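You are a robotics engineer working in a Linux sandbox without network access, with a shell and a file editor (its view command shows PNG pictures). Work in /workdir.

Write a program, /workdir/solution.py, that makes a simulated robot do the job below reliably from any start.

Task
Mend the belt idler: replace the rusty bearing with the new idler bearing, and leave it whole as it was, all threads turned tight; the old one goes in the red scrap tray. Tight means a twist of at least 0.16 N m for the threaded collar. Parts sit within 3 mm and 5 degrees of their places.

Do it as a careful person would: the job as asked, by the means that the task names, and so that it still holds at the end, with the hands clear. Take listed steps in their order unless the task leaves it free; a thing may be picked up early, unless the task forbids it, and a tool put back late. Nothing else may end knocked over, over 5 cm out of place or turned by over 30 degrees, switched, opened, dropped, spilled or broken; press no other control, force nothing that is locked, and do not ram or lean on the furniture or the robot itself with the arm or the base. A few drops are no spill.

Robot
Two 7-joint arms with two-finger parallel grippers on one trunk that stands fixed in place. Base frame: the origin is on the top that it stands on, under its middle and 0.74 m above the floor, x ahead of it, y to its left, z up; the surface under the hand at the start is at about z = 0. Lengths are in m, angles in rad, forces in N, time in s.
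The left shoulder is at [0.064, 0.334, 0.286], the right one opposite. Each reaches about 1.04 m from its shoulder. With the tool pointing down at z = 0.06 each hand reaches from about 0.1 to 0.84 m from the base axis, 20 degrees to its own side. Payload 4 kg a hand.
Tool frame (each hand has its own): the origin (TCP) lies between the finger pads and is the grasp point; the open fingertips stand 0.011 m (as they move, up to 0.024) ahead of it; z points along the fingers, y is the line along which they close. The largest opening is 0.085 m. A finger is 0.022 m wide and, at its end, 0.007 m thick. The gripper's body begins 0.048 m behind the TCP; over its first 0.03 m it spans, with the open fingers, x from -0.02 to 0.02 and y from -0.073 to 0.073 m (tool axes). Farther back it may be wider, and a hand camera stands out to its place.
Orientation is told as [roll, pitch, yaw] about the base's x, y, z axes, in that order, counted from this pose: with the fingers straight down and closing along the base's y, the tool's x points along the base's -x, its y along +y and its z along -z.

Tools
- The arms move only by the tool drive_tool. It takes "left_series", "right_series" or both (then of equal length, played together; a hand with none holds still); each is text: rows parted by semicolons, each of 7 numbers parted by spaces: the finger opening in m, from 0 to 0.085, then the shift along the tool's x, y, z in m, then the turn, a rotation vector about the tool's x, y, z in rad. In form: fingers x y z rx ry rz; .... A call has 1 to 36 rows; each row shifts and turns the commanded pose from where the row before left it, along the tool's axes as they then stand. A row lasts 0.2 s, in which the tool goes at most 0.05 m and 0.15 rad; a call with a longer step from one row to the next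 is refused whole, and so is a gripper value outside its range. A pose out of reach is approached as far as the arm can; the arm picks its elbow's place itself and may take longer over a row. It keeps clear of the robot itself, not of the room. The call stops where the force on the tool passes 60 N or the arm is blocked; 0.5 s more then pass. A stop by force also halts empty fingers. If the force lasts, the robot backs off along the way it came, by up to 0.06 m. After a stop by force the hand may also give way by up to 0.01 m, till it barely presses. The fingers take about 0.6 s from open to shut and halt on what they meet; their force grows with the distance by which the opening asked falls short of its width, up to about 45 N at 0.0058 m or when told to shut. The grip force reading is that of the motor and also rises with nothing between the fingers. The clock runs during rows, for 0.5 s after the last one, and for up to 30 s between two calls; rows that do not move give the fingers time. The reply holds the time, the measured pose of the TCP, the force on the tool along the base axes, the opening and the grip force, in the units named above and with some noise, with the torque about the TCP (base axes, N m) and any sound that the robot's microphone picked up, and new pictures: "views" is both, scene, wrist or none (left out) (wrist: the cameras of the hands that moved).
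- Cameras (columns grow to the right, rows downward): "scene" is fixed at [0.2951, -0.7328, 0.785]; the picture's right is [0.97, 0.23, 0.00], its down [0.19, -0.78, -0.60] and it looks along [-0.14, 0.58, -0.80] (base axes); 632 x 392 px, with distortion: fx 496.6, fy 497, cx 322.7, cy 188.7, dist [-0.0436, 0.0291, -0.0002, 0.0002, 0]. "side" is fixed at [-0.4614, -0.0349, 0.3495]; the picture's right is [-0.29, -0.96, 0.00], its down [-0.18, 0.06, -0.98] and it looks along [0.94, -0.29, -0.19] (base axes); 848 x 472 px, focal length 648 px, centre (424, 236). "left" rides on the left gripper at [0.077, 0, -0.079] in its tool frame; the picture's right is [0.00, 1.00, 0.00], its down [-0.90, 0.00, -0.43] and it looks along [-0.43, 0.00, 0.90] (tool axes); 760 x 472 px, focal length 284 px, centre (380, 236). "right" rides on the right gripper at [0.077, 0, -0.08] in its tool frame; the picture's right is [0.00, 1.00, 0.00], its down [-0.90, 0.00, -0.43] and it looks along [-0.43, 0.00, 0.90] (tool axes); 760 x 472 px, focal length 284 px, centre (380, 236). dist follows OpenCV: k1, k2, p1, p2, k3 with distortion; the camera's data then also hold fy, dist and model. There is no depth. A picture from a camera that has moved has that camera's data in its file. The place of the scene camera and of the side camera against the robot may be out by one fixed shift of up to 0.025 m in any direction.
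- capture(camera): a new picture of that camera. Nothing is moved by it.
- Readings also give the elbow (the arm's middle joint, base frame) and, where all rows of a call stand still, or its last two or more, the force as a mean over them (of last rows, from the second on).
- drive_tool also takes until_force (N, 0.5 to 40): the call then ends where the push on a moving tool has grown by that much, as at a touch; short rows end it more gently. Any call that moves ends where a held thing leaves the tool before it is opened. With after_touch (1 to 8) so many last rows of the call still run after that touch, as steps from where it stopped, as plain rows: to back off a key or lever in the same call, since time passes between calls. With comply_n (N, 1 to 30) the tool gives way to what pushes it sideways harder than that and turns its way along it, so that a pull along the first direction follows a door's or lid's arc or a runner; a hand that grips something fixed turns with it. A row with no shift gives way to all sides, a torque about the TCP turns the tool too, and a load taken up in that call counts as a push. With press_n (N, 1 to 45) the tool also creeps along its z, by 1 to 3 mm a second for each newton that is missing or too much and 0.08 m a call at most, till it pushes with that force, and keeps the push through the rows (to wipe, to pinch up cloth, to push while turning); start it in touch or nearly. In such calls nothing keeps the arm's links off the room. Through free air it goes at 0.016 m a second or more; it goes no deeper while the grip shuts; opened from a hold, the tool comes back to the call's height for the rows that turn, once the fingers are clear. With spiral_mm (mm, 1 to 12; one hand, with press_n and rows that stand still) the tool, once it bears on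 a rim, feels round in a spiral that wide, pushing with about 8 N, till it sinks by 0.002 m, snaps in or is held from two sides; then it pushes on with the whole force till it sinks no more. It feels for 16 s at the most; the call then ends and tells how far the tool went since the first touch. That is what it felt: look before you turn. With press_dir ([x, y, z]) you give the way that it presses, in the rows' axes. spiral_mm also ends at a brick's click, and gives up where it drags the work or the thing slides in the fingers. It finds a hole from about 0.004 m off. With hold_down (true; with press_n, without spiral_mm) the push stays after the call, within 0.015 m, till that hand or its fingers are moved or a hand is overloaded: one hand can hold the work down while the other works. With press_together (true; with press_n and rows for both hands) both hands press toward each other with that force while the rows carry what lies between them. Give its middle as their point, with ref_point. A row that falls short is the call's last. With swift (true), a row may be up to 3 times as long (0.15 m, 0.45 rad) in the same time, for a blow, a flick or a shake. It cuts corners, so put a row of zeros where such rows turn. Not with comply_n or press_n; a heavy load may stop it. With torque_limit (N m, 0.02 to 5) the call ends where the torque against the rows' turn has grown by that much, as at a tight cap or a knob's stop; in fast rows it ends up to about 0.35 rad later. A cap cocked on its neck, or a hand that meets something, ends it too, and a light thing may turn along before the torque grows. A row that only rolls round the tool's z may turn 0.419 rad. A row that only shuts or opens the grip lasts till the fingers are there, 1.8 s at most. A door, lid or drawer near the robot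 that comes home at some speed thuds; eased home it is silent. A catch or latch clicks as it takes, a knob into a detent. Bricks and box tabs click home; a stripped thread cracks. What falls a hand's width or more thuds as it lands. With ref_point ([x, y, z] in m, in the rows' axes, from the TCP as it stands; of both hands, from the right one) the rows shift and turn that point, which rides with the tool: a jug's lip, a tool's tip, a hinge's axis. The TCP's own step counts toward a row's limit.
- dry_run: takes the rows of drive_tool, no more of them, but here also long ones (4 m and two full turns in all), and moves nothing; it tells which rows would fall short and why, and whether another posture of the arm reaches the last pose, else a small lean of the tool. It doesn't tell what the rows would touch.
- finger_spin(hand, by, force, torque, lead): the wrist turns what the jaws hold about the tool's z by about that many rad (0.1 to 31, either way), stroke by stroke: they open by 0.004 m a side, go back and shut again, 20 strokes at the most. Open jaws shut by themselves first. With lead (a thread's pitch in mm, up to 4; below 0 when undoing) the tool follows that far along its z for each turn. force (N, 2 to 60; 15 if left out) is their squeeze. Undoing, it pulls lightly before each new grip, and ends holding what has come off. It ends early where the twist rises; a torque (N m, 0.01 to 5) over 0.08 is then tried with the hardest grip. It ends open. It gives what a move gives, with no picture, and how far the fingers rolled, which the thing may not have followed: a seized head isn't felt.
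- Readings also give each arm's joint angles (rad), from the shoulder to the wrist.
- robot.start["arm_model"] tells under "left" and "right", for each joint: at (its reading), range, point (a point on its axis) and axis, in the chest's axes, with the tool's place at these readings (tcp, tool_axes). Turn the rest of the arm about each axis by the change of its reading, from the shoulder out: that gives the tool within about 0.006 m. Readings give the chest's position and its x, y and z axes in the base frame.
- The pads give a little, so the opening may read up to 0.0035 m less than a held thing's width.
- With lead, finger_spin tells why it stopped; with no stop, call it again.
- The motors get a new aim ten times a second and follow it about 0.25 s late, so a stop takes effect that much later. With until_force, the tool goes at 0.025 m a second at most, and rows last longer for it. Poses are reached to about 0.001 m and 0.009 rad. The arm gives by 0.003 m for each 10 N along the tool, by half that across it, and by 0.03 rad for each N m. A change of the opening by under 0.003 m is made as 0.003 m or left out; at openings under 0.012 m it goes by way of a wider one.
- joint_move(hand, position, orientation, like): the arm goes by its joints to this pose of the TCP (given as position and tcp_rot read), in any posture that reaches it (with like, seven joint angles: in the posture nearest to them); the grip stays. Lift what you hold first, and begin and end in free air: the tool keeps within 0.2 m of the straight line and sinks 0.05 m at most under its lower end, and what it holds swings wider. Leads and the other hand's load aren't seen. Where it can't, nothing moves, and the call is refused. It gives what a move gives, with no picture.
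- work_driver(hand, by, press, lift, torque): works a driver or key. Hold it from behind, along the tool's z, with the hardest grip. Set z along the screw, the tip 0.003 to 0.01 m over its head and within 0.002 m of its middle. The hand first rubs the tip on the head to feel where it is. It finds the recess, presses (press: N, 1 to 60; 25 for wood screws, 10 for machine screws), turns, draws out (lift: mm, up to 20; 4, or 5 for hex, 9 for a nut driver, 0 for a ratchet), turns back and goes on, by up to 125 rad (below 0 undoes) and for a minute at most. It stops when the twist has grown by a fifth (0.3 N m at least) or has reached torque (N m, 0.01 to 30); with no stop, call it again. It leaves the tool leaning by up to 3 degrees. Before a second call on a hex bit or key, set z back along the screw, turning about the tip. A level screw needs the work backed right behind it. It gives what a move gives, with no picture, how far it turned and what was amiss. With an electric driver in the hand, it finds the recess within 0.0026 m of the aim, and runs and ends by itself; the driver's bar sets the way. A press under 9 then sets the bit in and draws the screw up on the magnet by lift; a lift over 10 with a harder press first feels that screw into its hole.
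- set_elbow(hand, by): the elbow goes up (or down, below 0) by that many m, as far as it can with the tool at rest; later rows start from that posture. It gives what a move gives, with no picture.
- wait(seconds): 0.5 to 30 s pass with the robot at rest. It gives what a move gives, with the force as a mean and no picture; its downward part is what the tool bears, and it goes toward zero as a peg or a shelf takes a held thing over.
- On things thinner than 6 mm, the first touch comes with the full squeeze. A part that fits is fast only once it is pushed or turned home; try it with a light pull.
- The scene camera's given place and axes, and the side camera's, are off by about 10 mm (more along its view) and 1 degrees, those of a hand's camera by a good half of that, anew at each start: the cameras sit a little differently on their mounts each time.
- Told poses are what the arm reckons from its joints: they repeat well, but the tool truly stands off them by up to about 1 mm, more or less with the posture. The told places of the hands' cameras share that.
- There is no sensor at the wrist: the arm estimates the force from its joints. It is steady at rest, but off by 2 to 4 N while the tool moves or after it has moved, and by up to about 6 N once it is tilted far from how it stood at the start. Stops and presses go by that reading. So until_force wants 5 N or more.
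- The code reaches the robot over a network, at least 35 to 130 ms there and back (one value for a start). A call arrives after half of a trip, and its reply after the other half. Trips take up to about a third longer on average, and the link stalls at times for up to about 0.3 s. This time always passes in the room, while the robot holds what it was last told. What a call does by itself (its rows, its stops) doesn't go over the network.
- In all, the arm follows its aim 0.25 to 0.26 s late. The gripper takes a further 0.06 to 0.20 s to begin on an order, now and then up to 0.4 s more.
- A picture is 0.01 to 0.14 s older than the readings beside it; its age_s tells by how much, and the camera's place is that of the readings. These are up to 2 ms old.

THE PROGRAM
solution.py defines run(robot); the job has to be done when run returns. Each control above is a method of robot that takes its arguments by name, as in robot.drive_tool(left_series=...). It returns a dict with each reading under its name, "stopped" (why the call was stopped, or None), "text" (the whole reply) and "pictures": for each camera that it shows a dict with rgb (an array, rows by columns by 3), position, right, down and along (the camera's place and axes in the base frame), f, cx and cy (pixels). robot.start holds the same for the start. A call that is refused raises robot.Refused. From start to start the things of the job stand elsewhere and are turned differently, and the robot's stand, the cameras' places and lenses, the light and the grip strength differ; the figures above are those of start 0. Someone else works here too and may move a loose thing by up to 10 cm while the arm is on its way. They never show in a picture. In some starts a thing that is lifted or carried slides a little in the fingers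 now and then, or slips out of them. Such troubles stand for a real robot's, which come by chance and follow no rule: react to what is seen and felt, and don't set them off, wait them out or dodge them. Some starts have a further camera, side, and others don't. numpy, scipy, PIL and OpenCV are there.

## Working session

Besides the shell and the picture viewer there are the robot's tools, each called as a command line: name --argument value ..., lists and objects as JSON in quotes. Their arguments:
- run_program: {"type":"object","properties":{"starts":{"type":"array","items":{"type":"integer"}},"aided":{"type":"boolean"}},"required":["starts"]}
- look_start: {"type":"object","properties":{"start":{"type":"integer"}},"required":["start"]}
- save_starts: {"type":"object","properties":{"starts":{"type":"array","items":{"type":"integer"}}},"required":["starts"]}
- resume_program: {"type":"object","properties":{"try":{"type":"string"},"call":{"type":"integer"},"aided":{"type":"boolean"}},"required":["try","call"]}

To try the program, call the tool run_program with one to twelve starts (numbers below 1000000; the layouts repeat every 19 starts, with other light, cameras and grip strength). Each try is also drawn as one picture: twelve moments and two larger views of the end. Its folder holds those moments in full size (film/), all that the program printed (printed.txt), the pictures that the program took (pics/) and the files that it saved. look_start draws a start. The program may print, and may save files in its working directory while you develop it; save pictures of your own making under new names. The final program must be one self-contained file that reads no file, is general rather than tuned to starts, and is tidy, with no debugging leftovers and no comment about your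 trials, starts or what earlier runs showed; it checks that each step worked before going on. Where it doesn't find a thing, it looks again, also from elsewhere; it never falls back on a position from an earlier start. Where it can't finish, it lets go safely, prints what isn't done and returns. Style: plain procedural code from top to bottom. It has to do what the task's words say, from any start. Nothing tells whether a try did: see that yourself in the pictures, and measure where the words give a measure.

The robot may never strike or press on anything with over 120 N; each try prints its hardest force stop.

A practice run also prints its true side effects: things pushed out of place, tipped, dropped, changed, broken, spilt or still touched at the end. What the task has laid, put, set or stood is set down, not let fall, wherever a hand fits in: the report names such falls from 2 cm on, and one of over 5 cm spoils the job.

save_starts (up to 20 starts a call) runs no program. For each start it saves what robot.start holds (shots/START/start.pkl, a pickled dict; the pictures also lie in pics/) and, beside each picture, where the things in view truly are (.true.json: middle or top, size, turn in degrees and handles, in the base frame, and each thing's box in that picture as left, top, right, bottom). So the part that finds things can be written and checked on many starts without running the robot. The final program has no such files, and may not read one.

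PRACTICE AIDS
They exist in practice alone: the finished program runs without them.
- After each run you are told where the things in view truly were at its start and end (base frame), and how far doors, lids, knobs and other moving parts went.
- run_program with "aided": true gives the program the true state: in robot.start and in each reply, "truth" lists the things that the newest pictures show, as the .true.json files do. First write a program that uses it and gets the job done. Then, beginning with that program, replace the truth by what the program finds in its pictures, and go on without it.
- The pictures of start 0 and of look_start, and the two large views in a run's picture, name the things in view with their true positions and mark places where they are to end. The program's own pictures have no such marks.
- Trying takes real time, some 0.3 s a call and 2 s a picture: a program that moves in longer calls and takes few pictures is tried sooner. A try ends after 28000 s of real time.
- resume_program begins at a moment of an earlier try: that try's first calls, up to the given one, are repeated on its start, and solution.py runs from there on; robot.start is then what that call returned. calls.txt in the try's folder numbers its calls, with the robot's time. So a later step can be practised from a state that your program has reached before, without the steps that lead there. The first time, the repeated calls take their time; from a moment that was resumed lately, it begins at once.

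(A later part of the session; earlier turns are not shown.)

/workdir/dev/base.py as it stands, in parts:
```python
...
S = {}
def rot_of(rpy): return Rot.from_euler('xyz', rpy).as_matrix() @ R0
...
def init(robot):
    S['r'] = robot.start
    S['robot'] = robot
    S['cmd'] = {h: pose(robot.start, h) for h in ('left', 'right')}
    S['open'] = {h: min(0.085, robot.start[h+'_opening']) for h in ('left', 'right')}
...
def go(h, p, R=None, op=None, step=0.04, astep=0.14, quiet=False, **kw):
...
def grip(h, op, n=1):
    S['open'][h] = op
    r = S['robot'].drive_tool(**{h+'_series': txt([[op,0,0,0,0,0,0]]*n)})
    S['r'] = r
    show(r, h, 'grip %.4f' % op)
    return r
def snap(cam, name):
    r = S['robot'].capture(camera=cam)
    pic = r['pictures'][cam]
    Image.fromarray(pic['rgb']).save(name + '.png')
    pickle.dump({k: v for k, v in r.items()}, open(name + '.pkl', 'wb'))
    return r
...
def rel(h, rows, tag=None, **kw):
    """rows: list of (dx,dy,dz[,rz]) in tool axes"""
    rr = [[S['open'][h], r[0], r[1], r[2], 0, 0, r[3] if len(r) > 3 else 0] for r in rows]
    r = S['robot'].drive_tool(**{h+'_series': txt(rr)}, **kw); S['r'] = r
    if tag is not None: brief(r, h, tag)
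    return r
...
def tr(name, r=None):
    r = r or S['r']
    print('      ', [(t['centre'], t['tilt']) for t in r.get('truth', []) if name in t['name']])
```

resume_program --try "runs/007_start10" --call 123 --aided true

```text
start 10: the program ran to its end; ended at 384 s after 69 calls; force stops 0; side effects: id new is still touched; picture: runs/009_start10/film.png
truly, at the start (base frame, m): idler bearing middle [0.328, 0.054, 0.008], turned 138.0 degrees; idler pulley middle [0.18, 0.06, 0.064], turned -90.0 degrees; idler bearing middle [0.18, 0.06, 0.08], turned -90.0 degrees; threaded collar middle [0.18, 0.06, 0.095], turned -90.0 degrees; grease cap middle [0.18, 0.06, 0.111], turned -90.0 degrees; red scrap tray top [0.316, -0.126, 0.004], turned -86.0 degrees; leaflet middle [0.501, -0.013, 0.133], turned -88.0 degrees; scrap tray middle [0.316, -0.126, 0.014], turned -86.0 degrees
truly, at the end (base frame, m): idler bearing middle [0.18, 0.061, 0.114], turned 138.0 degrees; bearing spacer middle [0.278, -0.016, 0.008], turned -88.0 degrees; idler pulley middle [0.158, -0.068, 0.016], turned -92.0 degrees; idler bearing middle [0.159, -0.068, 0.032], turned -91.0 degrees; threaded collar middle [0.33, 0.121, 0.007], turned 125.0 degrees; grease cap middle [0.259, 0.141, 0.008], turned -90.0 degrees; rusty bearing middle [0.316, -0.124, 0.012], turned -86.0 degrees; red scrap tray top [0.316, -0.126, 0.004], turned -86.0 degrees; scrap tray middle [0.316, -0.126, 0.014], turned -86.0 degrees; leaflet middle [0.501, -0.013, 0.133], turned -88.0 degrees
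s much as was asked; the commanded pose now l 
grip       t337.9 [ 316.1 -125.6   35.7] [-0.005  0.002  1.199] Ft [-0.7  0.3 -0.1] Tz -0.15 op 0.0499 0.0  
go [       t342.6 [329.2  53.7  27.9] [ 0.004 -0.002  1.204] Ft [ 1.6  1.1 -1. ] Tz -0.31 op 0.0499 0.1  
grip       t343.8 [329.2  53.7  28.2] [ 0.005 -0.004  1.202] Ft [ 1.5  0.9 -0.2] Tz -0.23 op 0.0348 43.7  
go [       t347.3 [180.6  60.6 155. ] [-0.002 -0.002  1.201] Ft [0.1 0.1 0.8] Tz -0.36 op 0.0348 44.0  
go [       t348.6 [181.   60.4 130.1] [0.002 0.    1.194] Ft [-0.5  1.6  0.4] Tz -0.26 op 0.0348 43.7  
go [       t351.3 [180.7  60.4 119.5] [0.002 0.002 1.202] Ft [-0.9  1.4 -0.3] Tz 0.04 op 0.0348 43.9  
ins0.0     t353.5 [180.6  60.4 111.5] [0.    0.    1.202] Ft [-1.7 -0.1  0.2] Tz -0.14 op 0.0348 43.8 stopped in row 8 (right hand): the force on the tool changed by as much as was asked; the commanded pose now l 
       [([0.18, 0.06, 0.092], 1), ([0.159, -0.068, 0.032], 0)]
go [       t358.6 [181.1  59.  120.9] [ 0.005 -0.002  1.196] Ft [-1.1 -0.1  0.2] Tz -0.27 op 0.0348 43.7  
ins0.7     t360.5 [180.6  59.7 112.1] [ 0.005 -0.002  1.196] Ft [-1.1  0.7  4.3] Tz -0.06 op 0.0348 43.7 stopped in row 7 (right hand): the force on the tool changed by as much as was asked; the commanded pose now l 
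       [([0.18, 0.06, 0.092], 0), ([0.159, -0.068, 0.032], 0)]
go [       t365.4 [180.5  60.9 120.7] [ 0.005 -0.004  1.204] Ft [-0.7  1.1  0.9] Tz -0.22 op 0.0348 43.5  
ins-0.7    t367.2 [180.6  60.4 113.1] [ 0.005 -0.002  1.204] Ft [-1.7  0.4  2.7] Tz -0.01 op 0.0348 43.8 stopped in row 6 (right hand): the force on the tool changed by as much as was asked; the commanded pose now l 
       [([0.18, 0.06, 0.093], 0), ([0.159, -0.068, 0.032], 0)]
go [       t372.1 [181.3  59.4 120.2] [-0.004  0.     1.205] Ft [-0.5 -1.3  1.8] Tz -0.22 op 0.0348 43.7  
ins1.4     t373.9 [180.7  59.4 113.4] [-0.004 -0.002  1.205] Ft [-0.3  1.  -0.6] Tz -0.15 op 0.0348 44.0 stopped in row 6 (right hand): the force on the tool changed by as much as was asked; the commanded pose now l 
       [([0.18, 0.059, 0.094], 1), ([0.159, -0.068, 0.032], 0)]
go [       t378.8 [181.6  61.5 120.5] [-0.003  0.003  1.197] Ft [0.2 1.3 1.2] Tz -0.03 op 0.0348 43.6  
ins-1.4    t380.6 [180.9  61.5 113.2] [-0.003  0.005  1.197] Ft [2.8 1.2 3.8] Tz 0.09 op 0.0348 44.0 stopped in row 6 (right hand): the force on the tool changed by as much as was asked; the commanded pose now l 
       [([0.18, 0.061, 0.094], 2), ([0.159, -0.068, 0.032], 0)]
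```

```bash
cd /workdir; sed -e 's/stopped in row \([0-9]*\) (right hand): the force on the tool/R\1/' runs/009*/printed.txt | awk '/^       \[/{printf " %s\n",$0;next}{printf "\n%s",$0}' | grep -v '^$' | tr -s ' ' | cut -c1-200
```

```text
go [ t307.1 [180.7 60.4 64. ] [-0.002 -0.004 1.204] Ft [-0.2 1.1 -0.5] Tz -0.17 op 0.0499 0.1 R11 changed by as much as was asked; the commanded pose now [([0.18, 0.06, 0.052], 0)]
go [ t307.9 [181. 59.7 67.7] [0. 0.005 1.196] Ft [-1.5 0.8 0.8] Tz -0.24 op 0.0499 0.0 
grip t309.6 [180.6 59.9 67.7] [0.002 0.005 1.196] Ft [-1.8 3.3 0.9] Tz -0.22 op 0.0348 43.1 
pull0 t310.4 [180.6 59.9 67.7] [0.002 0.005 1.196] Ft [-2.5 3.7 0.8] Tz -0.25 op 0.0348 43.5 [([0.18, 0.06, 0.052], 0)]
pull1 t311.1 [180.6 59.9 67.7] [0.002 0.005 1.196] Ft [-3.2 3.9 3.3] Tz -0.25 op 0.0348 43.4 [([0.18, 0.06, 0.052], 0)]
pull2 t311.9 [180.6 59.9 67.7] [0.002 0.005 1.196] Ft [-3.8 4.1 5.8] Tz -0.24 op 0.0348 43.9 [([0.18, 0.06, 0.052], 0)]
pull3 t312.7 [180.6 59.9 67.7] [0.004 0.005 1.196] Ft [-4.4 3.9 8. ] Tz -0.22 op 0.0348 43.3 [([0.18, 0.06, 0.052], 0)]
pull4 t313.5 [180.6 59.9 67.7] [0.004 0.005 1.196] Ft [-4.5 2.7 10.2] Tz -0.24 op 0.0348 43.1 [([0.18, 0.06, 0.052], 0)]
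pull5 t314.2 [180.6 59.9 67.7] [0.004 0.005 1.196] Ft [-5.7 4.3 12.8] Tz -0.22 op 0.0348 43.3 [([0.18, 0.06, 0.052], 0)]
pull6 t315.0 [180.6 59.9 67.8] [0.003 0.007 1.195] Ft [-5.8 3. 15. ] Tz -0.24 op 0.0348 43.0 [([0.18, 0.06, 0.052], 0)]
pull7 t315.8 [180.7 59.8 67.8] [0.003 0.007 1.195] Ft [-6.1 3.1 16.9] Tz -0.21 op 0.0348 43.2 [([0.18, 0.06, 0.052], 0)]
pull8 t316.6 [180.7 59.8 67.9] [0.003 0.007 1.195] Ft [-7. 3.2 19.4] Tz -0.24 op 0.0348 42.9 [([0.18, 0.06, 0.052], 0)]
pull9 t317.3 [180.6 59.6 68.3] [0.003 0.009 1.195] Ft [-6.9 3.4 19.8] Tz -0.27 op 0.0348 43.1 [([0.18, 0.06, 0.052], 0)]
pull10 t318.1 [180.6 59.4 68.8] [0.005 0.009 1.194] Ft [-6.7 3.6 20.1] Tz -0.27 op 0.0348 43.6 [([0.18, 0.06, 0.052], 0)]
pull11 t318.9 [180.5 59.3 69.7] [0.005 0.011 1.196] Ft [-5.5 3.2 23. ] Tz -0.34 op 0.0348 43.3 [([0.18, 0.06, 0.053], 0)]
pull12 t319.7 [180.5 59.3 70.7] [0.005 0.011 1.196] Ft [-4.9 2.8 23.3] Tz -0.36 op 0.0348 43.5 [([0.18, 0.06, 0.053], 0)]
pull13 t320.4 [180.5 59.2 71.8] [0.005 0.011 1.194] Ft [-4.5 2.5 23.8] Tz -0.43 op 0.0348 43.7 [([0.18, 0.06, 0.054], 0)]
pull14 t321.2 [180.6 59. 73. ] [0.005 0.011 1.194] Ft [-3.9 1.9 24.4] Tz -0.4 op 0.0348 43.6 [([0.18, 0.06, 0.054], 0)]
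pull15 t322.0 [180.5 58.8 74.2] [0.005 0.011 1.194] Ft [-3.7 1.7 22.4] Tz -0.32 op 0.0348 43.7 [([0.18, 0.06, 0.055], 0)]
pull16 t322.8 [180.5 58.8 74.4] [0.005 0.011 1.194] Ft [-4.3 1.7 23.9] Tz -0.31 op 0.0348 43.4 [([0.18, 0.06, 0.055], 0)]
pull17 t323.6 [180.5 58.6 75.7] [0.005 0.011 1.194] Ft [-4.3 1.9 23.5] Tz -0.31 op 0.0348 43.1 [([0.18, 0.06, 0.055], 0)]
pull18 t324.3 [180.4 58.5 76.8] [0.005 0.011 1.194] Ft [-5.2 2. 23.7] Tz -0.41 op 0.0348 43.5 [([0.18, 0.06, 0.056], 1)]
pull19 t325.1 [180.6 58.6 78.1] [0.005 0.013 1.194] Ft [-4.3 2.4 23.7] Tz -0.37 op 0.0348 44.0 [([0.18, 0.06, 0.056], 1)]
pull20 t325.9 [180.3 58.6 79.2] [0.005 0.014 1.195] Ft [-2.8 3.4 23.9] Tz -0.38 op 0.0348 43.3 [([0.18, 0.06, 0.057], 0)]
pull21 t326.6 [180.3 58.6 79.2] [0.005 0.014 1.195] Ft [-2.8 3.3 23.7] Tz -0.4 op 0.0348 42.6 [([0.18, 0.06, 0.057], 0)]
go [ t328.0 [180.3 58.3 91.5] [0. 0.002 1.197] Ft [ 1.7 3. 22.5] Tz -0.27 op 0.0348 43.6 [([0.18, 0.06, 0.068], 0)]
go [ t331.6 [182.2 61.4 159.2] [-0.003 -0.011 1.204] Ft [0.1 0.1 1.7] Tz -0.11 op 0.0348 42.9 [([0.182, 0.063, 0.136], 1)]
go [ t337.0 [ 316.1 -125.6 35.7] [-0.005 0.002 1.199] Ft [-0.6 0.3 -0.1] Tz -0.12 op 0.0348 44.0 R8 changed by as much as was asked; the commanded pose now l 
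grip t337.9 [ 316.1 -125.6 35.7] [-0.005 0.002 1.199] Ft [-0.7 0.3 -0.1] Tz -0.15 op 0.0499 0.0 
go [ t342.6 [329.2 53.7 27.9] [ 0.004 -0.002 1.204] Ft [ 1.6 1.1 -1. ] Tz -0.31 op 0.0499 0.1 
grip t343.8 [329.2 53.7 28.2] [ 0.005 -0.004 1.202] Ft [ 1.5 0.9 -0.2] Tz -0.23 op 0.0348 43.7 
go [ t347.3 [180.6 60.6 155. ] [-0.002 -0.002 1.201] Ft [0.1 0.1 0.8] Tz -0.36 op 0.0348 44.0 
go [ t348.6 [181. 60.4 130.1] [0.002 0. 1.194] Ft [-0.5 1.6 0.4] Tz -0.26 op 0.0348 43.7 
go [ t351.3 [180.7 60.4 119.5] [0.002 0.002 1.202] Ft [-0.9 1.4 -0.3] Tz 0.04 op 0.0348 43.9 
ins0.0 t353.5 [180.6 60.4 111.5] [0. 0. 1.202] Ft [-1.7 -0.1 0.2] Tz -0.14 op 0.0348 43.8 R8 changed by as much as was asked; the commanded pose now l [([0.18, 0.06, 0.092], 1), ([0.159, -0.068, 0.032
go [ t358.6 [181.1 59. 120.9] [ 0.005 -0.002 1.196] Ft [-1.1 -0.1 0.2] Tz -0.27 op 0.0348 43.7 
ins0.7 t360.5 [180.6 59.7 112.1] [ 0.005 -0.002 1.196] Ft [-1.1 0.7 4.3] Tz -0.06 op 0.0348 43.7 R7 changed by as much as was asked; the commanded pose now l [([0.18, 0.06, 0.092], 0), ([0.159, -0.068
go [ t365.4 [180.5 60.9 120.7] [ 0.005 -0.004 1.204] Ft [-0.7 1.1 0.9] Tz -0.22 op 0.0348 43.5 
ins-0.7 t367.2 [180.6 60.4 113.1] [ 0.005 -0.002 1.204] Ft [-1.7 0.4 2.7] Tz -0.01 op 0.0348 43.8 R6 changed by as much as was asked; the commanded pose now l [([0.18, 0.06, 0.093], 0), ([0.159, -0.06
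go [ t372.1 [181.3 59.4 120.2] [-0.004 0. 1.205] Ft [-0.5 -1.3 1.8] Tz -0.22 op 0.0348 43.7 
ins1.4 t373.9 [180.7 59.4 113.4] [-0.004 -0.002 1.205] Ft [-0.3 1. -0.6] Tz -0.15 op 0.0348 44.0 R6 changed by as much as was asked; the commanded pose now l [([0.18, 0.059, 0.094], 1), ([0.159, -0.06
go [ t378.8 [181.6 61.5 120.5] [-0.003 0.003 1.197] Ft [0.2 1.3 1.2] Tz -0.03 op 0.0348 43.6 
ins-1.4 t380.6 [180.9 61.5 113.2] [-0.003 0.005 1.197] Ft [2.8 1.2 3.8] Tz 0.09 op 0.0348 44.0 R6 changed by as much as was asked; the commanded pose now l [([0.18, 0.061, 0.094], 2), ([0.159, -0.068,
```

```bash
cd /workdir; cat > dev/e8.py <<'EOF'
def pick(h,R,xy,z,op):
    go(h,[*xy,0.10],R,op=op,quiet=True)
    go(h,[*xy,z+0.02],R,quiet=True)
    go(h,[*xy,z],R,quiet=True)
    grip(h,0)
def run(robot):
    init(robot)
    h='right'
    R=rot_of([0,0,1.2])
    X,Y=0.1808,0.060
    go(h,[X,Y,0.15],R,op=0.03,quiet=True)
    go(h,[X,Y,0.10],R,quiet=True)
    go(h,[X,Y,0.088],R,quiet=True)
    grip(h,0)
    rel(h,[(0,0,-0.002)]*4,'shaft1')
    rel(h,[(0,0,-0.002)]*3,'shaft2')
    rel(h,[(0,0,-0.002)]*3,'shaft3')
    rel(h,[(0,0,-0.004)]*1,'shaft4')
    grip(h,0.05)
    go(h,[X,Y,0.08],R,quiet=True)
    go(h,[X,Y,0.067],R,quiet=True)
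    grip(h,0)
    rel(h,[(0,0,-0.003)]*5,'pull'); tr('rusty')
    rel(h,[(0,0,-0.001,0.15)]*4,'twist'); tr('rusty')
    rel(h,[(0,0,-0.001,-0.15)]*4,'twist'); tr('rusty')
    rel(h,[(0,0,-0.005)]*3,'pull'); tr('rusty')
    rel(h,[(0,0,-0.005)]*3,'pull'); tr('rusty')
    go(h,[X,Y,0.155],R,step=0.005); tr('rusty')
    go(h,[0.316,-0.126,0.15],R,quiet=True)
    go(h,[0.316,-0.126,0.045],R,quiet=True)
    go(h,[0.316,-0.126,0.02],R,step=0.002,until_force=6)
    grip(h,0.05)
    go(h,[0.316,-0.126,0.1],R,quiet=True)
    pick(h,R,[0.3287,0.054],0.026,0.05)
    go(h,[0.328,0.054,0.155],R,quiet=True)
    go(h,[X,Y,0.155],R,quiet=True)
    go(h,[X,Y,0.13],R,quiet=True)
    go(h,[X,Y,0.117],R,step=0.003)
    rel(h,[(0,0,0.002)]*10,'ins',until_force=8); tr('idler bearing')
    rel(h,[(0,0,0.002)]*3,'ins2'); tr('idler bearing')
    rel(h,[(0,0,0.002)]*3,'ins3'); tr('idler bearing')
    grip(h,0.045); tr('idler bearing')
    snap(h,'n0')
    go(h,[X,Y,0.135],R,quiet=True)
    grip(h,0.018)
    go(h,[X,Y,0.128],R,quiet=True)
    for i in range(6):
        r=rel(h,[(0,0,0.004)]*4,'push',until_force=40); tr('idler bearing')
        if r['stopped']: break
    snap(h,'n1')
    go(h,[X,Y,0.155],R,quiet=True)
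    # spacer
    go(h,[0.278,-0.016,0.155],R,quiet=True)
    pick(h,R,[0.2787,-0.016],0.026,0.035)
    go(h,[0.278,-0.016,0.155],R,quiet=True)
    go(h,[X,Y,0.155],R,quiet=True)
    go(h,[X,Y,0.13],R,quiet=True)
    go(h,[X,Y,0.117],R,step=0.003)
    rel(h,[(0,0,0.002)]*22,'spacer',until_force=8); tr('spacer')
    grip(h,0.035); tr('spacer')
    go(h,[X,Y,0.155],R,quiet=True)
    snap(h,'n2')
    # pulley with bearing
    go(h,[0.158,-0.068,0.155],R,quiet=True)
    snap(h,'n3')
    pick(h,R,[0.1587,-0.068],0.024,0.075)
    go(h,[0.158,-0.068,0.15],R,quiet=True)
    go(h,[X,Y,0.15],R,quiet=True)
    snap(h,'n4')
    go(h,[X,Y,0.12],R,quiet=True)
    go(h,[X,Y,0.10],R,step=0.003)
    rel(h,[(0,0,0.002)]*18,'pulley',until_force=8); tr('pulley'); tr('idler bearing')
    snap(h,'n5')
EOF
cat dev/base.py dev/e8.py > solution.py; cat > dev/pr.sh <<'EOF'
#!/bin/bash
sed -e 's/stopped in row \([0-9]*\) ([a-z]* hand): the force on the tool changed.*/TOUCH\1/' "$1"/printed.txt | awk '/^       \[/{printf " %s",$0;next}{printf "\n%s",$0}' | grep -v '^$' | tr -s ' ' | cut -c1-${2:-200}
EOF
```

```text
(no output)
```

resume_program --try "runs/007_start10" --call 123 --aided true

```text
start 10: the program ran to its end; ended at 395 s after 72 calls; force stops 2, the hardest at 74 N; side effects: id pulley is still touched; picture: runs/010_start10/film.png
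truly, at the start (base frame, m): idler bearing middle [0.328, 0.054, 0.008], turned 138.0 degrees; idler pulley middle [0.18, 0.06, 0.064], turned -90.0 degrees; idler bearing middle [0.18, 0.06, 0.08], turned -90.0 degrees; threaded collar middle [0.18, 0.06, 0.095], turned -90.0 degrees; grease cap middle [0.18, 0.06, 0.111], turned -90.0 degrees; red scrap tray top [0.316, -0.126, 0.004], turned -86.0 degrees; leaflet middle [0.501, -0.013, 0.133], turned -88.0 degrees; scrap tray middle [0.316, -0.126, 0.014], turned -86.0 degrees
truly, at the end (base frame, m): idler bearing middle [0.18, 0.06, 0.048], turned 138.0 degrees; bearing spacer middle [0.18, 0.06, 0.064], turned -88.0 degrees; idler pulley middle [0.18, 0.06, 0.064], turned -92.0 degrees; idler bearing middle [0.18, 0.06, 0.08], turned -91.0 degrees; threaded collar middle [0.33, 0.121, 0.007], turned 125.0 degrees; grease cap middle [0.259, 0.141, 0.008], turned -90.0 degrees; rusty bearing middle [0.315, -0.125, 0.012], turned -89.0 degrees; red scrap tray top [0.316, -0.126, 0.004], turned -86.0 degrees; scrap tray middle [0.316, -0.126, 0.014], turned -86.0 degrees; leaflet middle [0.501, -0.013, 0.133], turned -88.0 degrees
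  60.9 107.6] [ 0.    -0.005  1.201] Ft [  1.8  -0.4 -17.5] Tz 0.08 op 0.0348 44.1  
       [([0.18, 0.06, 0.09], 0), ([0.159, -0.068, 0.032], 0)]
grip       t350.0 [181.   60.9 107.5] [ 0.    -0.003  1.201] Ft [-0.3 -0.1  0.7] Tz 0.1 op 0.0447 0.0  
       [([0.18, 0.06, 0.09], 0), ([0.159, -0.068, 0.032], 0)]
grip       t352.3 [181.   59.2 126.2] [0.002 0.005 1.201] Ft [-0.4  2.2 -1. ] Tz -0.15 op 0.0179 0.1  
push       t354.4 [180.8  60.8 121.3] [-0.005 -0.006  1.201] Ft [  2.8  -0.1 -19.8] Tz -0.13 op 0.0179 1.0  
       [([0.18, 0.06, 0.089], 0), ([0.159, -0.068, 0.032], 0)]
push       t355.8 [180.7  61.  108.3] [-0.007 -0.005  1.201] Ft [  3.2  -2.9 -26. ] Tz 0.01 op 0.0185 1.9  
       [([0.18, 0.06, 0.076], 0), ([0.159, -0.068, 0.032], 0)]
push       t357.2 [180.7  61.   91.9] [-0.005 -0.005  1.201] Ft [  4.4  -1.6 -27.5] Tz -0.12 op 0.0185 2.1  
       [([0.18, 0.06, 0.06], 0), ([0.159, -0.068, 0.032], 0)]
push       t358.5 [180.7  60.9  80.1] [-0.005 -0.003  1.203] Ft [  7.8  -0.9 -37.1] Tz -0.1 op 0.0187 3.7  
       [([0.18, 0.06, 0.048], 0), ([0.159, -0.068, 0.032], 0)]
push       t359.8 [180.4  60.8  80.3] [-0.007  0.002  1.201] Ft [ 1.4 -1.1 -2.4] Tz -0.14 op 0.0151 0.6 stopped in row 4 (right hand): the force on the tool passed its limit at 74 N (the readings are from after the 
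       [([0.18, 0.06, 0.048], 0), ([0.159, -0.068, 0.032], 0)]
grip       t366.5 [279.4 -16.1  25.9] [-0.004  0.007  1.201] Ft [-1.   0.8 -0.3] Tz -0.19 op 0.0208 44.0  
go [       t371.6 [181.6  60.4 116.8] [-0.002 -0.003  1.201] Ft [-0.6  0.2  0.4] Tz -0.17 op 0.0208 43.7  
spacer     t376.2 [180.6  59.7  81.9] [-0.002 -0.002  1.199] Ft [ 0.1  0.1 -0.7] Tz -0.05 op 0.0208 43.7 stopped in row 20 (right hand): the force on the tool changed by as much as was asked; the commanded pose now  
       [([0.18, 0.06, 0.064], 0)]
grip       t377.2 [180.6  59.8  81.8] [-0.002 -0.002  1.199] Ft [-0.  -0.1 -0.1] Tz -0.07 op 0.0348 0.0  
       [([0.18, 0.06, 0.064], 0)]
grip       t384.6 [158.6 -67.9  24.1] [-0.002 -0.004  1.199] Ft [ 0.2 -0.1  1.4] Tz -0.04 op 0.0577 43.5  
go [       t390.5 [180.6  60.2 100.3] [0.    0.    1.199] Ft [-0.3  1.3  3.4] Tz -0.07 op 0.0577 43.8  
pulley     t394.6 [180.8  60.2  72.1] [0.    0.    1.199] Ft [0.6 0.7 2.5] Tz -0.02 op 0.0577 43.7 stopped in row 17 (right hand): the force on the tool changed by as much as was asked; the commanded pose now  
       [([0.18, 0.06, 0.064], 0)]
       [([0.18, 0.06, 0.048], 0), ([0.18, 0.06, 0.08], 0)]
```

```bash
cd /workdir; dev/pr.sh runs/010* 190 | head -26; tail -1 runs/010*/calls.txt
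```

```text
grip t305.9 [180.9 60.6 88.4] [-0.002 -0.003 1.195] Ft [ 0.7 3.1 -0.2] Tz -0.29 op 0.0143 43.5 
shaft1 t307.3 [180.9 60.6 88.4] [ 0. -0.003 1.195] Ft [-5.1 4.9 19.7] Tz -0.25 op 0.0143 43.9 
shaft2 t308.5 [181. 60.5 88.4] [ 0.003 -0.003 1.197] Ft [-8.6 4.9 33.4] Tz -0.11 op 0.0143 43.8 
shaft3 t309.7 [181. 60.5 88.4] [ 0.005 -0.003 1.197] Ft [-12.9 6.2 48.3] Tz -0.09 op 0.0143 43.7 
shaft4 t310.9 [181. 60.5 88.4] [ 0.005 -0.003 1.197] Ft [-0.1 2.3 0.1] Tz -0.45 op 0.0143 44.2 stopped in row 1 (right hand): the force on the tool passed its limit at 62 N (the readings are
grip t312.1 [181.1 60.5 88.4] [ 0.005 -0.003 1.197] Ft [-0. 0.5 0.4] Tz -0.15 op 0.0499 0.1 
grip t315.0 [180.6 60.2 66.5] [0.002 0. 1.208] Ft [-0.2 2.1 0. ] Tz -0.08 op 0.0348 43.5 
pull t316.6 [180.6 59.4 71.7] [0.002 0.005 1.206] Ft [-4.5 3.1 22.7] Tz -0.28 op 0.0348 43.4 [([0.18, 0.06, 0.054], 0)]
twist t317.9 [180.2 59.7 78.2] [-0.005 0.002 0.607] Ft [-1.4 4.4 17.4] Tz -0.3 op 0.0348 43.5 [([0.18, 0.06, 0.06], 0)]
twist t319.3 [180.6 59.5 83.6] [-0.002 0.005 1.202] Ft [-1.5 3.6 18.3] Tz -0.28 op 0.0348 43.6 [([0.18, 0.06, 0.065], 0)]
pull t320.5 [180.5 59.3 96.4] [0. 0.005 1.204] Ft [-3.1 3.7 24.1] Tz -0.44 op 0.0348 43.5 [([0.18, 0.06, 0.078], 0)]
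pull t322.4 [180.9 60.1 119.2] [-0.003 0. 1.204] Ft [-1.4 0. 1. ] Tz -0.18 op 0.0348 43.8 [([0.181, 0.061, 0.099], 0)]
go [ t324.6 [180.8 60. 155.1] [-0.003 0. 1.203] Ft [-0.5 -1.3 0.7] Tz -0.34 op 0.0348 43.5 [([0.18, 0.061, 0.135], 0)]
go [ t330.7 [ 315.6 -125.7 31.8] [ 0.002 -0.002 1.202] Ft [-0.9 0.2 -0.2] Tz -0.14 op 0.0348 44.0 TOUCH8
grip t331.7 [ 315.5 -125.7 31.8] [ 0.002 -0.002 1.202] Ft [-1.2 0.2 0.1] Tz -0.12 op 0.0499 0.1 
grip t338.7 [328.6 54.8 25.9] [-0.002 -0.004 1.201] Ft [-0. -0.6 -1.4] Tz -0.23 op 0.0348 43.6 
go [ t344.2 [180.8 60.1 117.2] [0. 0. 1.199] Ft [-0.8 0.4 1.5] Tz -0.2 op 0.0348 43.8 
ins t346.1 [180.5 60.4 110.5] [0. 0. 1.201] Ft [-2.2 0.7 2.9] Tz 0.15 op 0.0348 44.0 TOUCH6 [([0.18, 0.06, 0.093], 0), ([0.159, -0.068, 0.032], 0)]
ins2 t347.2 [180.8 60.6 109.5] [ 0. -0.002 1.201] Ft [ 0.3 1.5 -8.9] Tz 0.1 op 0.0348 44.3 [([0.18, 0.06, 0.092], 0), ([0.159, -0.068, 0.032], 0)]
ins3 t348.4 [181. 60.9 107.6] [ 0. -0.005 1.201] Ft [ 1.8 -0.4 -17.5] Tz 0.08 op 0.0348 44.1 [([0.18, 0.06, 0.09], 0), ([0.159, -0.068, 0.032], 0)]
grip t350.0 [181. 60.9 107.5] [ 0. -0.003 1.201] Ft [-0.3 -0.1 0.7] Tz 0.1 op 0.0447 0.0 [([0.18, 0.06, 0.09], 0), ([0.159, -0.068, 0.032], 0)]
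grip t352.3 [181. 59.2 126.2] [0.002 0.005 1.201] Ft [-0.4 2.2 -1. ] Tz -0.15 op 0.0179 0.1 
push t354.4 [180.8 60.8 121.3] [-0.005 -0.006 1.201] Ft [ 2.8 -0.1 -19.8] Tz -0.13 op 0.0179 1.0 [([0.18, 0.06, 0.089], 0), ([0.159, -0.068, 0.032], 0)]
push t355.8 [180.7 61. 108.3] [-0.007 -0.005 1.201] Ft [ 3.2 -2.9 -26. ] Tz 0.01 op 0.0185 1.9 [([0.18, 0.06, 0.076], 0), ([0.159, -0.068, 0.032], 0)]
push t357.2 [180.7 61. 91.9] [-0.005 -0.005 1.201] Ft [ 4.4 -1.6 -27.5] Tz -0.12 op 0.0185 2.1 [([0.18, 0.06, 0.06], 0), ([0.159, -0.068, 0.032], 0)]
push t358.5 [180.7 60.9 80.1] [-0.005 -0.003 1.203] Ft [ 7.8 -0.9 -37.1] Tz -0.1 op 0.0187 3.7 [([0.18, 0.06, 0.048], 0), ([0.159, -0.068, 0.032], 0)]
195 394.6 s capture
```

```bash
cd /workdir; cat > dev/e9.py <<'EOF'
def pick(h,R,xy,z,op):
    go(h,[*xy,0.10],R,op=op,quiet=True)
    go(h,[*xy,z+0.02],R,quiet=True)
    go(h,[*xy,z],R,quiet=True)
    grip(h,0)
def tc():
    print('       ', [(t['centre'], t['yaw'], t['tilt']) for t in S['r'].get('truth', []) if 'collar' in t['name']])
def run(robot):
    init(robot)
    h='right'
    R=rot_of([0,0,1.2])
    X,Y=0.1808,0.060
    grip(h,0.075)
    go(h,[X,Y,0.14],R,quiet=True)
    go(h,[X,Y,0.125],R,op=0.018,quiet=True)
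    rel(h,[(0,0,0.002)]*14,'topb',until_force=25); tr('idler bearing')
    go(h,[X,Y,0.15],R,quiet=True)
    go(h,[0.33,0.121,0.15],R,quiet=True)
    pick(h,R,[0.3305,0.121],0.026,0.045)
    go(h,[0.33,0.121,0.155],R,quiet=True)
    go(h,[X,Y,0.155],R,quiet=True)
    R=rot_of([0,0,1.7])
    go(h,[X,Y,0.147],R,quiet=True)
    go(h,[X,Y,0.142],R)
    rel(h,[(0,0,0.002)]*16,'collar',until_force=7); tc()
    rel(h,[(0,0,0.002)],'pre'); tc()
    for i in range(14):
        r=rel(h,[(0,0,0,0.4)]*8,'turn%d'%i,torque_limit=0.35); tc()
        if r['stopped']: break
        z=r[h+'_position'][2]
        S['open'][h]=0.04
        rel(h,[(0,0,0)]+[(0,0,0,-0.4)]*8,'back')
        S['open'][h]=0
        rel(h,[(0,0,0)],'shut')
    snap(h,'c0')
EOF
cat dev/base.py dev/e9.py > solution.py
```

```text
(no output)
```

resume_program --try "runs/010_start10" --call 195 --aided true

```text
start 10: the program ran to its end; ended at 443 s after 27 calls; force stops 2, the hardest at 74 N; side effects: none; picture: runs/011_start10/film.png
truly, at the start (base frame, m): idler bearing middle [0.328, 0.054, 0.008], turned 138.0 degrees; idler pulley middle [0.18, 0.06, 0.064], turned -90.0 degrees; idler bearing middle [0.18, 0.06, 0.08], turned -90.0 degrees; threaded collar middle [0.18, 0.06, 0.095], turned -90.0 degrees; grease cap middle [0.18, 0.06, 0.111], turned -90.0 degrees; red scrap tray top [0.316, -0.126, 0.004], turned -86.0 degrees; leaflet middle [0.501, -0.013, 0.133], turned -88.0 degrees; scrap tray middle [0.316, -0.126, 0.014], turned -86.0 degrees
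truly, at the end (base frame, m): idler bearing middle [0.18, 0.06, 0.048], turned 138.0 degrees; bearing spacer middle [0.18, 0.06, 0.064], turned -88.0 degrees; idler pulley middle [0.18, 0.06, 0.064], turned -92.0 degrees; idler bearing middle [0.18, 0.06, 0.08], turned -91.0 degrees; threaded collar middle [0.33, 0.121, 0.007], turned 124.0 degrees; grease cap middle [0.259, 0.141, 0.008], turned -90.0 degrees; rusty bearing middle [0.315, -0.125, 0.012], turned -89.0 degrees; red scrap tray top [0.316, -0.126, 0.004], turned -86.0 degrees; scrap tray middle [0.316, -0.126, 0.014], turned -86.0 degrees; leaflet middle [0.501, -0.013, 0.133], turned -88.0 degrees
grip       t395.6 [180.8  60.6  72.2] [ 0.000e+00 -1.000e-03  1.199e+00] Ft [ 0.5  0.9 -0.2] Tz -0.01 op 0.0751 0.0  
topb       t401.0 [180.3  60.4 112.6] [-0.002  0.004  1.205] Ft [-0.6 -0.5 -1. ] Tz -0.11 op 0.0177 0.1 stopped in row 13 (right hand): the force on the tool changed by as much as was asked; the commanded pose now  
       [([0.18, 0.06, 0.048], 0), ([0.18, 0.06, 0.08], 0)]
grip       t407.9 [330.2 121.2  25.6] [0.    0.004 1.197] Ft [-0.   0.8 -0.1] Tz -0.2 op 0.0291 43.3  
go [       t413.0 [180.   59.4 142.1] [0.    0.002 1.703] Ft [-0.3  0.2  0.2] Tz 0.05 op 0.0 31.1  
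collar     t414.7 [180.4  59.1 136. ] [0.    0.002 1.703] Ft [ 0.6  0.8 -0.2] Tz -0.15 op 0.0 31.1 stopped in row 6 (right hand): the force on the tool changed by as much as was asked; the commanded pose now l 
        [([0.33, 0.121, 0.007], 124.0, 0)]
pre        t415.5 [180.4  59.1 136. ] [0.    0.    1.703] Ft [ 1.5  0.8 -4.5] Tz -0.16 op 0.0 31.1  
        [([0.33, 0.121, 0.007], 124.0, 0)]
turn0      t418.2 [181.2  60.1 136.1] [-0.004  0.007 -1.508] Ft [ 0.6  0.2 -3.4] Tz -0.12 op 0.0 31.8  
        [([0.33, 0.121, 0.007], 124.0, 0)]
back       t422.3 [179.7  60.4 134.4] [ 0.    -0.003  1.698] Ft [-1.6 -0.5  0.1] Tz -0.08 op 0.04 0.1  
shut       t423.7 [178.5  59.8 136.2] [ 0.    -0.005  1.698] Ft [ 1.1 -0.1 -4.5] Tz -0.32 op 0.0 35.4  
turn1      t428.1 [180.3  59.9 136.1] [ 0.004  0.005 -1.508] Ft [-0.9 -0.7 -3. ] Tz -0.29 op 0.0 35.3  
        [([0.33, 0.121, 0.007], 124.0, 0)]
back       t432.6 [179.3  59.7 134. ] [ 0.003 -0.002  1.693] Ft [ 0.6 -1.3  0.8] Tz -0.21 op 0.04 0.1  
shut       t433.8 [179.9  59.3 136.1] [ 0.003 -0.002  1.702] Ft [ 0.4 -0.2 -5.1] Tz -0.33 op 0.0 35.4  
turn2      t436.5 [180.1  59.8 136.1] [-0.005  0.009 -1.51 ] Ft [-0.8 -0.7 -4.9] Tz -0.13 op 0.0 35.8  
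        [([0.33, 0.121, 0.007], 124.0, 0)]
back       t440.3 [180.6  59.6 134.3] [ 0.005 -0.005  1.698] Ft [-0.1  0.7 -0.2] Tz -0.08 op 0.04 0.0  
shut       t441.4 [180.6  59.5 133.9] [ 0.002 -0.003  1.695] Ft [-0.9 -2.  -0.3] Tz -0.08 op 0.006 43.5  
turn3      t442.9 [179.   60.4 136.3] [0.006 0.003 0.991] Ft [ 0.7  1.4 -0.5] Tz -0.08 op 0.0 35.2 stopped in row 2 (right hand): the held thing left the tool; the commanded pose is now the measured one 
        [([0.33, 0.121, 0.007], 124.0, 0)]
```

```bash
cd /workdir; sed -i 's/awk .\/^       \\\[\//awk '"'"'\/^       +\\[\//' dev/pr.sh; dev/pr.sh runs/011* 170 | head -24; tail -1 runs/011*/calls.txt
```

```text
grip t395.6 [180.8 60.6 72.2] [ 0.000e+00 -1.000e-03 1.199e+00] Ft [ 0.5 0.9 -0.2] Tz -0.01 op 0.0751 0.0 
topb t401.0 [180.3 60.4 112.6] [-0.002 0.004 1.205] Ft [-0.6 -0.5 -1. ] Tz -0.11 op 0.0177 0.1 TOUCH13 [([0.18, 0.06, 0.048], 0), ([0.18, 0.06, 0.08], 0)]
grip t407.9 [330.2 121.2 25.6] [0. 0.004 1.197] Ft [-0. 0.8 -0.1] Tz -0.2 op 0.0291 43.3 
go [ t413.0 [180. 59.4 142.1] [0. 0.002 1.703] Ft [-0.3 0.2 0.2] Tz 0.05 op 0.0 31.1 
collar t414.7 [180.4 59.1 136. ] [0. 0.002 1.703] Ft [ 0.6 0.8 -0.2] Tz -0.15 op 0.0 31.1 TOUCH6 [([0.33, 0.121, 0.007], 124.0, 0)]
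pre t415.5 [180.4 59.1 136. ] [0. 0. 1.703] Ft [ 1.5 0.8 -4.5] Tz -0.16 op 0.0 31.1 [([0.33, 0.121, 0.007], 124.0, 0)]
turn0 t418.2 [181.2 60.1 136.1] [-0.004 0.007 -1.508] Ft [ 0.6 0.2 -3.4] Tz -0.12 op 0.0 31.8 [([0.33, 0.121, 0.007], 124.0, 0)]
back t422.3 [179.7 60.4 134.4] [ 0. -0.003 1.698] Ft [-1.6 -0.5 0.1] Tz -0.08 op 0.04 0.1 
shut t423.7 [178.5 59.8 136.2] [ 0. -0.005 1.698] Ft [ 1.1 -0.1 -4.5] Tz -0.32 op 0.0 35.4 
turn1 t428.1 [180.3 59.9 136.1] [ 0.004 0.005 -1.508] Ft [-0.9 -0.7 -3. ] Tz -0.29 op 0.0 35.3 [([0.33, 0.121, 0.007], 124.0, 0)]
back t432.6 [179.3 59.7 134. ] [ 0.003 -0.002 1.693] Ft [ 0.6 -1.3 0.8] Tz -0.21 op 0.04 0.1 
shut t433.8 [179.9 59.3 136.1] [ 0.003 -0.002 1.702] Ft [ 0.4 -0.2 -5.1] Tz -0.33 op 0.0 35.4 
turn2 t436.5 [180.1 59.8 136.1] [-0.005 0.009 -1.51 ] Ft [-0.8 -0.7 -4.9] Tz -0.13 op 0.0 35.8 [([0.33, 0.121, 0.007], 124.0, 0)]
back t440.3 [180.6 59.6 134.3] [ 0.005 -0.005 1.698] Ft [-0.1 0.7 -0.2] Tz -0.08 op 0.04 0.0 
shut t441.4 [180.6 59.5 133.9] [ 0.002 -0.003 1.695] Ft [-0.9 -2. -0.3] Tz -0.08 op 0.006 43.5 
turn3 t442.9 [179. 60.4 136.3] [0.006 0.003 0.991] Ft [ 0.7 1.4 -0.5] Tz -0.08 op 0.0 35.2 stopped in row 2 (right hand): the held thing left the tool; the commanded pose
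222 443.0 s capture
```

```bash
cd /workdir; python3 - <<'EOF'
s=open('dev/e9.py').read()
s=s.replace("""    pick(h,R,[0.3305,0.121],0.026,0.045)
    go(h,[0.33,0.121,0.155],R,quiet=True)
    go(h,[X,Y,0.155],R,quiet=True)
""","""    for k in range(3):
        pick(h,R,[0.3305,0.121],0.0255,0.045)
        r=go(h,[0.33,0.121,0.155],R); tc()
        if r[h+'_opening']>0.025: break
    r=go(h,[X,Y,0.155],R)
    if r[h+'_opening']<0.025: return
""")
open('dev/e9.py','w').write(s)
EOF
cat dev/base.py dev/e9.py > solution.py; sed -n 196,210p runs/011*/calls.txt | tr '\n' ';'
```

```text
196 395.6 s drive_tool;197 396.6 s drive_tool;198 397.9 s drive_tool;199 401.0 s drive_tool;200 401.8 s drive_tool;201 403.5 s drive_tool;202 405.0 s drive_tool;203 406.0 s drive_tool;204 406.8 s drive_tool;205 407.9 s drive_tool;206 409.0 s drive_tool;207 410.7 s drive_tool;208 412.1 s drive_tool;209 413.0 s drive_tool;210 414.7 s drive_tool;
```

resume_program --try "runs/010_start10" --call 195 --aided true

```text
start 10: the program ran to its end; ended at 475 s after 39 calls; force stops 0; side effects: id nut is still touched; picture: runs/012_start10/film.png
truly, at the start (base frame, m): idler bearing middle [0.328, 0.054, 0.008], turned 138.0 degrees; idler pulley middle [0.18, 0.06, 0.064], turned -90.0 degrees; idler bearing middle [0.18, 0.06, 0.08], turned -90.0 degrees; threaded collar middle [0.18, 0.06, 0.095], turned -90.0 degrees; grease cap middle [0.18, 0.06, 0.111], turned -90.0 degrees; red scrap tray top [0.316, -0.126, 0.004], turned -86.0 degrees; leaflet middle [0.501, -0.013, 0.133], turned -88.0 degrees; scrap tray middle [0.316, -0.126, 0.014], turned -86.0 degrees
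truly, at the end (base frame, m): idler pulley middle [0.18, 0.06, 0.064], turned -92.0 degrees; idler bearing middle [0.18, 0.06, 0.08], turned -91.0 degrees; threaded collar middle [0.18, 0.06, 0.095], turned 166.0 degrees; grease cap middle [0.259, 0.141, 0.008], turned -90.0 degrees; rusty bearing middle [0.315, -0.125, 0.012], turned -89.0 degrees; red scrap tray top [0.316, -0.126, 0.004], turned -86.0 degrees; scrap tray middle [0.316, -0.126, 0.014], turned -86.0 degrees; leaflet middle [0.501, -0.013, 0.133], turned -88.0 degrees
05  1.7  ] Ft [ 0.2  1.9 -0.6] Tz -0.2 op 0.0296 44.0  
turn1      t427.5 [180.4  59.5 117.7] [-1.000e-03  0.000e+00 -1.504e+00] Ft [-3.6 -0.   0.1] Tz -0.22 op 0.0296 44.1  
        [([0.18, 0.06, 0.1], 146.0, 0)]
back       t431.4 [181.3  60.3 118. ] [-0.005 -0.005  1.701] Ft [-1.6  1.2  0.3] Tz -0.11 op 0.04 0.1  
shut       t432.4 [180.5  60.3 117.8] [-0.004 -0.004  1.701] Ft [-1.3  2.3 -0.1] Tz 0.07 op 0.0299 44.4  
turn2      t435.1 [180.3  59.9 117. ] [ 0.002  0.    -1.504] Ft [-3.7  2.2 -0.5] Tz -0.13 op 0.0296 44.1  
        [([0.18, 0.06, 0.099], -37.0, 0)]
back       t439.1 [180.3  60.  118.2] [-0.002 -0.004  1.7  ] Ft [-1.9  0.8  0.2] Tz -0.1 op 0.0403 0.0  
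shut       t440.1 [180.5  60.  118.3] [-0.002 -0.004  1.7  ] Ft [-2.1  0.1  0.1] Tz -0.15 op 0.0299 43.5  
turn3      t443.8 [180.2  59.9 117.4] [ 0.     0.003 -1.499] Ft [-0.2 -0.4 -0.6] Tz -0.21 op 0.0299 44.2  
        [([0.18, 0.06, 0.098], 140.0, 0)]
back       t447.1 [181.   60.6 118. ] [ 0.    -0.003  1.7  ] Ft [0.5 1.6 0.9] Tz -0.28 op 0.0403 0.1  
shut       t448.3 [180.4  59.7 117.9] [-0.002 -0.002  1.7  ] Ft [ 1.  -0.2 -0. ] Tz -0.14 op 0.0299 44.1  
turn4      t451.0 [180.5  60.2 117.1] [ 0.002  0.005 -1.506] Ft [-0.   3.3  1. ] Tz -0.1 op 0.0299 43.8  
        [([0.18, 0.06, 0.098], -44.0, 0)]
back       t454.4 [180.7  60.1 118.1] [ 0.    -0.004  1.705] Ft [-1.5 -1.2  0.6] Tz -0.32 op 0.0403 0.1  
shut       t455.5 [180.7  60.1 118.1] [ 0.    -0.003  1.701] Ft [-1.1 -1.4  0.6] Tz -0.3 op 0.0296 44.2  
turn5      t460.1 [180.5  60.  117.1] [ 1.000e-03  5.000e-03 -1.499e+00] Ft [-1.4 -0.8  3.7] Tz -0.22 op 0.0296 43.8  
        [([0.18, 0.06, 0.097], 132.0, 0)]
back       t463.9 [180.5  59.7 117.5] [-0.004 -0.005  1.697] Ft [ 0.3  0.1 -0. ] Tz -0.16 op 0.0403 0.0  
shut       t465.1 [180.8  59.7 117.6] [-0.004 -0.005  1.697] Ft [-0.2 -0.9 -0.6] Tz -0.08 op 0.0296 43.3  
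turn6      t467.8 [180.5  60.3 116.8] [ 0.002  0.003 -1.504] Ft [-1.1  3.7 -0.1] Tz -0.11 op 0.0296 43.9  
        [([0.18, 0.06, 0.096], -51.0, 0)]
back       t471.0 [181.1  60.1 117.8] [ 0.    -0.004  1.7  ] Ft [-1.5  0.3 -0.7] Tz -0.25 op 0.0403 0.0  
shut       t472.0 [180.7  60.  117.7] [ 0.    -0.004  1.7  ] Ft [-0.4  1.5 -0.1] Tz -0.19 op 0.0296 43.5  
turn7      t474.8 [180.3  59.9 118. ] [ 0.002 -0.002 -1.164] Ft [-2.7  0.8 -2.1] Tz -0.35 op 0.0296 44.1 stopped in row 8 (right hand): the torque grew by the amount asked; the commanded pose is now the measured one 
        [([0.18, 0.06, 0.095], 165.0, 0)]
```

```bash
cd /workdir; dev/pr.sh runs/012* 170 | grep -v -e '^back' -e '^shut'| head -24; tail -1 runs/012*/calls.txt
```

```text
grip t395.6 [180.6 60.4 72.3] [ 0. -0.002 1.199] Ft [ 0.6 1. -0.2] Tz -0.01 op 0.0751 0.0 
topb t401.2 [180.6 60.1 112.7] [-0.003 0. 1.206] Ft [-0.2 0.7 -1. ] Tz -0.25 op 0.0177 0.0 TOUCH13 [([0.18, 0.06, 0.08], 0)]
grip t407.9 [330.7 120.7 25.8] [-0.002 -0.002 1.199] Ft [-0.3 0.3 -0.4] Tz -0.24 op 0.0291 43.6 
go [ t409.5 [331.2 121.2 155.7] [0.009 0. 1.197] Ft [0.1 1.3 0.8] Tz -0.07 op 0.0291 43.3 [([0.33, 0.121, 0.137], 125.0, 1)]
go [ t411.1 [181. 59.7 154.4] [-0.002 0.002 1.197] Ft [-1.3 0.4 0.7] Tz -0.19 op 0.0291 44.7 
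go [ t413.2 [181.1 60.2 141.7] [-0.005 -0.002 1.7 ] Ft [-0.3 0.8 0.6] Tz -0.18 op 0.0291 43.7 
collar t416.6 [180.6 60.2 120. ] [-0.005 0. 1.702] Ft [-1.6 0.2 -0.1] Tz -0.11 op 0.0291 44.4 TOUCH14 [([0.18, 0.06, 0.101], 153.0, 0)]
pre t417.4 [180.6 60.2 120. ] [-0.005 0. 1.702] Ft [-0.5 0.4 -4.8] Tz -0.11 op 0.0291 44.1 [([0.18, 0.06, 0.101], 153.0, 0)]
turn0 t420.1 [180.4 59.8 119.2] [-0.002 0.003 -1.504] Ft [-2.8 -2. -3.5] Tz -0.17 op 0.0291 43.7 [([0.18, 0.06, 0.101], -31.0, 0)]
turn1 t427.5 [180.4 59.5 117.7] [-1.000e-03 0.000e+00 -1.504e+00] Ft [-3.6 -0. 0.1] Tz -0.22 op 0.0296 44.1 [([0.18, 0.06, 0.1], 146.0, 0)]
turn2 t435.1 [180.3 59.9 117. ] [ 0.002 0. -1.504] Ft [-3.7 2.2 -0.5] Tz -0.13 op 0.0296 44.1 [([0.18, 0.06, 0.099], -37.0, 0)]
turn3 t443.8 [180.2 59.9 117.4] [ 0. 0.003 -1.499] Ft [-0.2 -0.4 -0.6] Tz -0.21 op 0.0299 44.2 [([0.18, 0.06, 0.098], 140.0, 0)]
turn4 t451.0 [180.5 60.2 117.1] [ 0.002 0.005 -1.506] Ft [-0. 3.3 1. ] Tz -0.1 op 0.0299 43.8 [([0.18, 0.06, 0.098], -44.0, 0)]
turn5 t460.1 [180.5 60. 117.1] [ 1.000e-03 5.000e-03 -1.499e+00] Ft [-1.4 -0.8 3.7] Tz -0.22 op 0.0296 43.8 [([0.18, 0.06, 0.097], 132.0, 0)]
turn6 t467.8 [180.5 60.3 116.8] [ 0.002 0.003 -1.504] Ft [-1.1 3.7 -0.1] Tz -0.11 op 0.0296 43.9 [([0.18, 0.06, 0.096], -51.0, 0)]
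turn7 t474.8 [180.3 59.9 118. ] [ 0.002 -0.002 -1.164] Ft [-2.7 0.8 -2.1] Tz -0.35 op 0.0296 44.1 stopped in row 8 (right hand): the torque grew by the amount asked; the 
234 474.8 s capture
```

```bash
cd /workdir; python3 - <<'EOF'
s=open('dev/e9.py').read()
s=s[:s.index('def run')]+'''def run(robot):
    init(robot)
    h='right'
    S['open'][h]=0
    R=rot_of([0,0,1.2])
    X,Y=0.1808,0.060
    for i in range(14):
        r=rel(h,[(0,0,0,0.03),(0,0,0),(0,0,0)],'tw%d'%i); tc()
    grip(h,0.04); tc()
    go(h,[X,Y,0.15],None,quiet=True)
    go(h,[0.259,0.141,0.15],rot_of([0,0,0]),quiet=True)
    go(h,[0.259,0.141,0.15],R,quiet=True)
    for k in range(3):
        pick(h,R,[0.2595,0.141],0.0255,0.03)
        r=go(h,[0.259,0.141,0.15],R); tr('cap')
        if r[h+'_opening']>0.012: break
    go(h,[X,Y,0.15],R,quiet=True)
    go(h,[X,Y,0.145],R,quiet=True)
    snap(h,'k0')
    go(h,[X,Y,0.141],R)
    rel(h,[(0,0,0.002)]*10,'cap',until_force=6); tr('cap')
    for i in range(7):
        rel(h,[(0,0,0.002)],'cap%d'%i); tr('cap')
    grip(h,0.03); tr('cap')
    go(h,[X,Y,0.15],R,op=0.03,quiet=True)
    snap(h,'k1')
    grip(h,0.0)
    rel(h,[(0,0,0.002)]*10,'captop',until_force=10); tr('cap')
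    go(h,[X,Y,0.2],R,quiet=True)
'''
open('dev/e10.py','w').write(s)
EOF
cat dev/base.py dev/e10.py > solution.py
```

```text
(no output)
```

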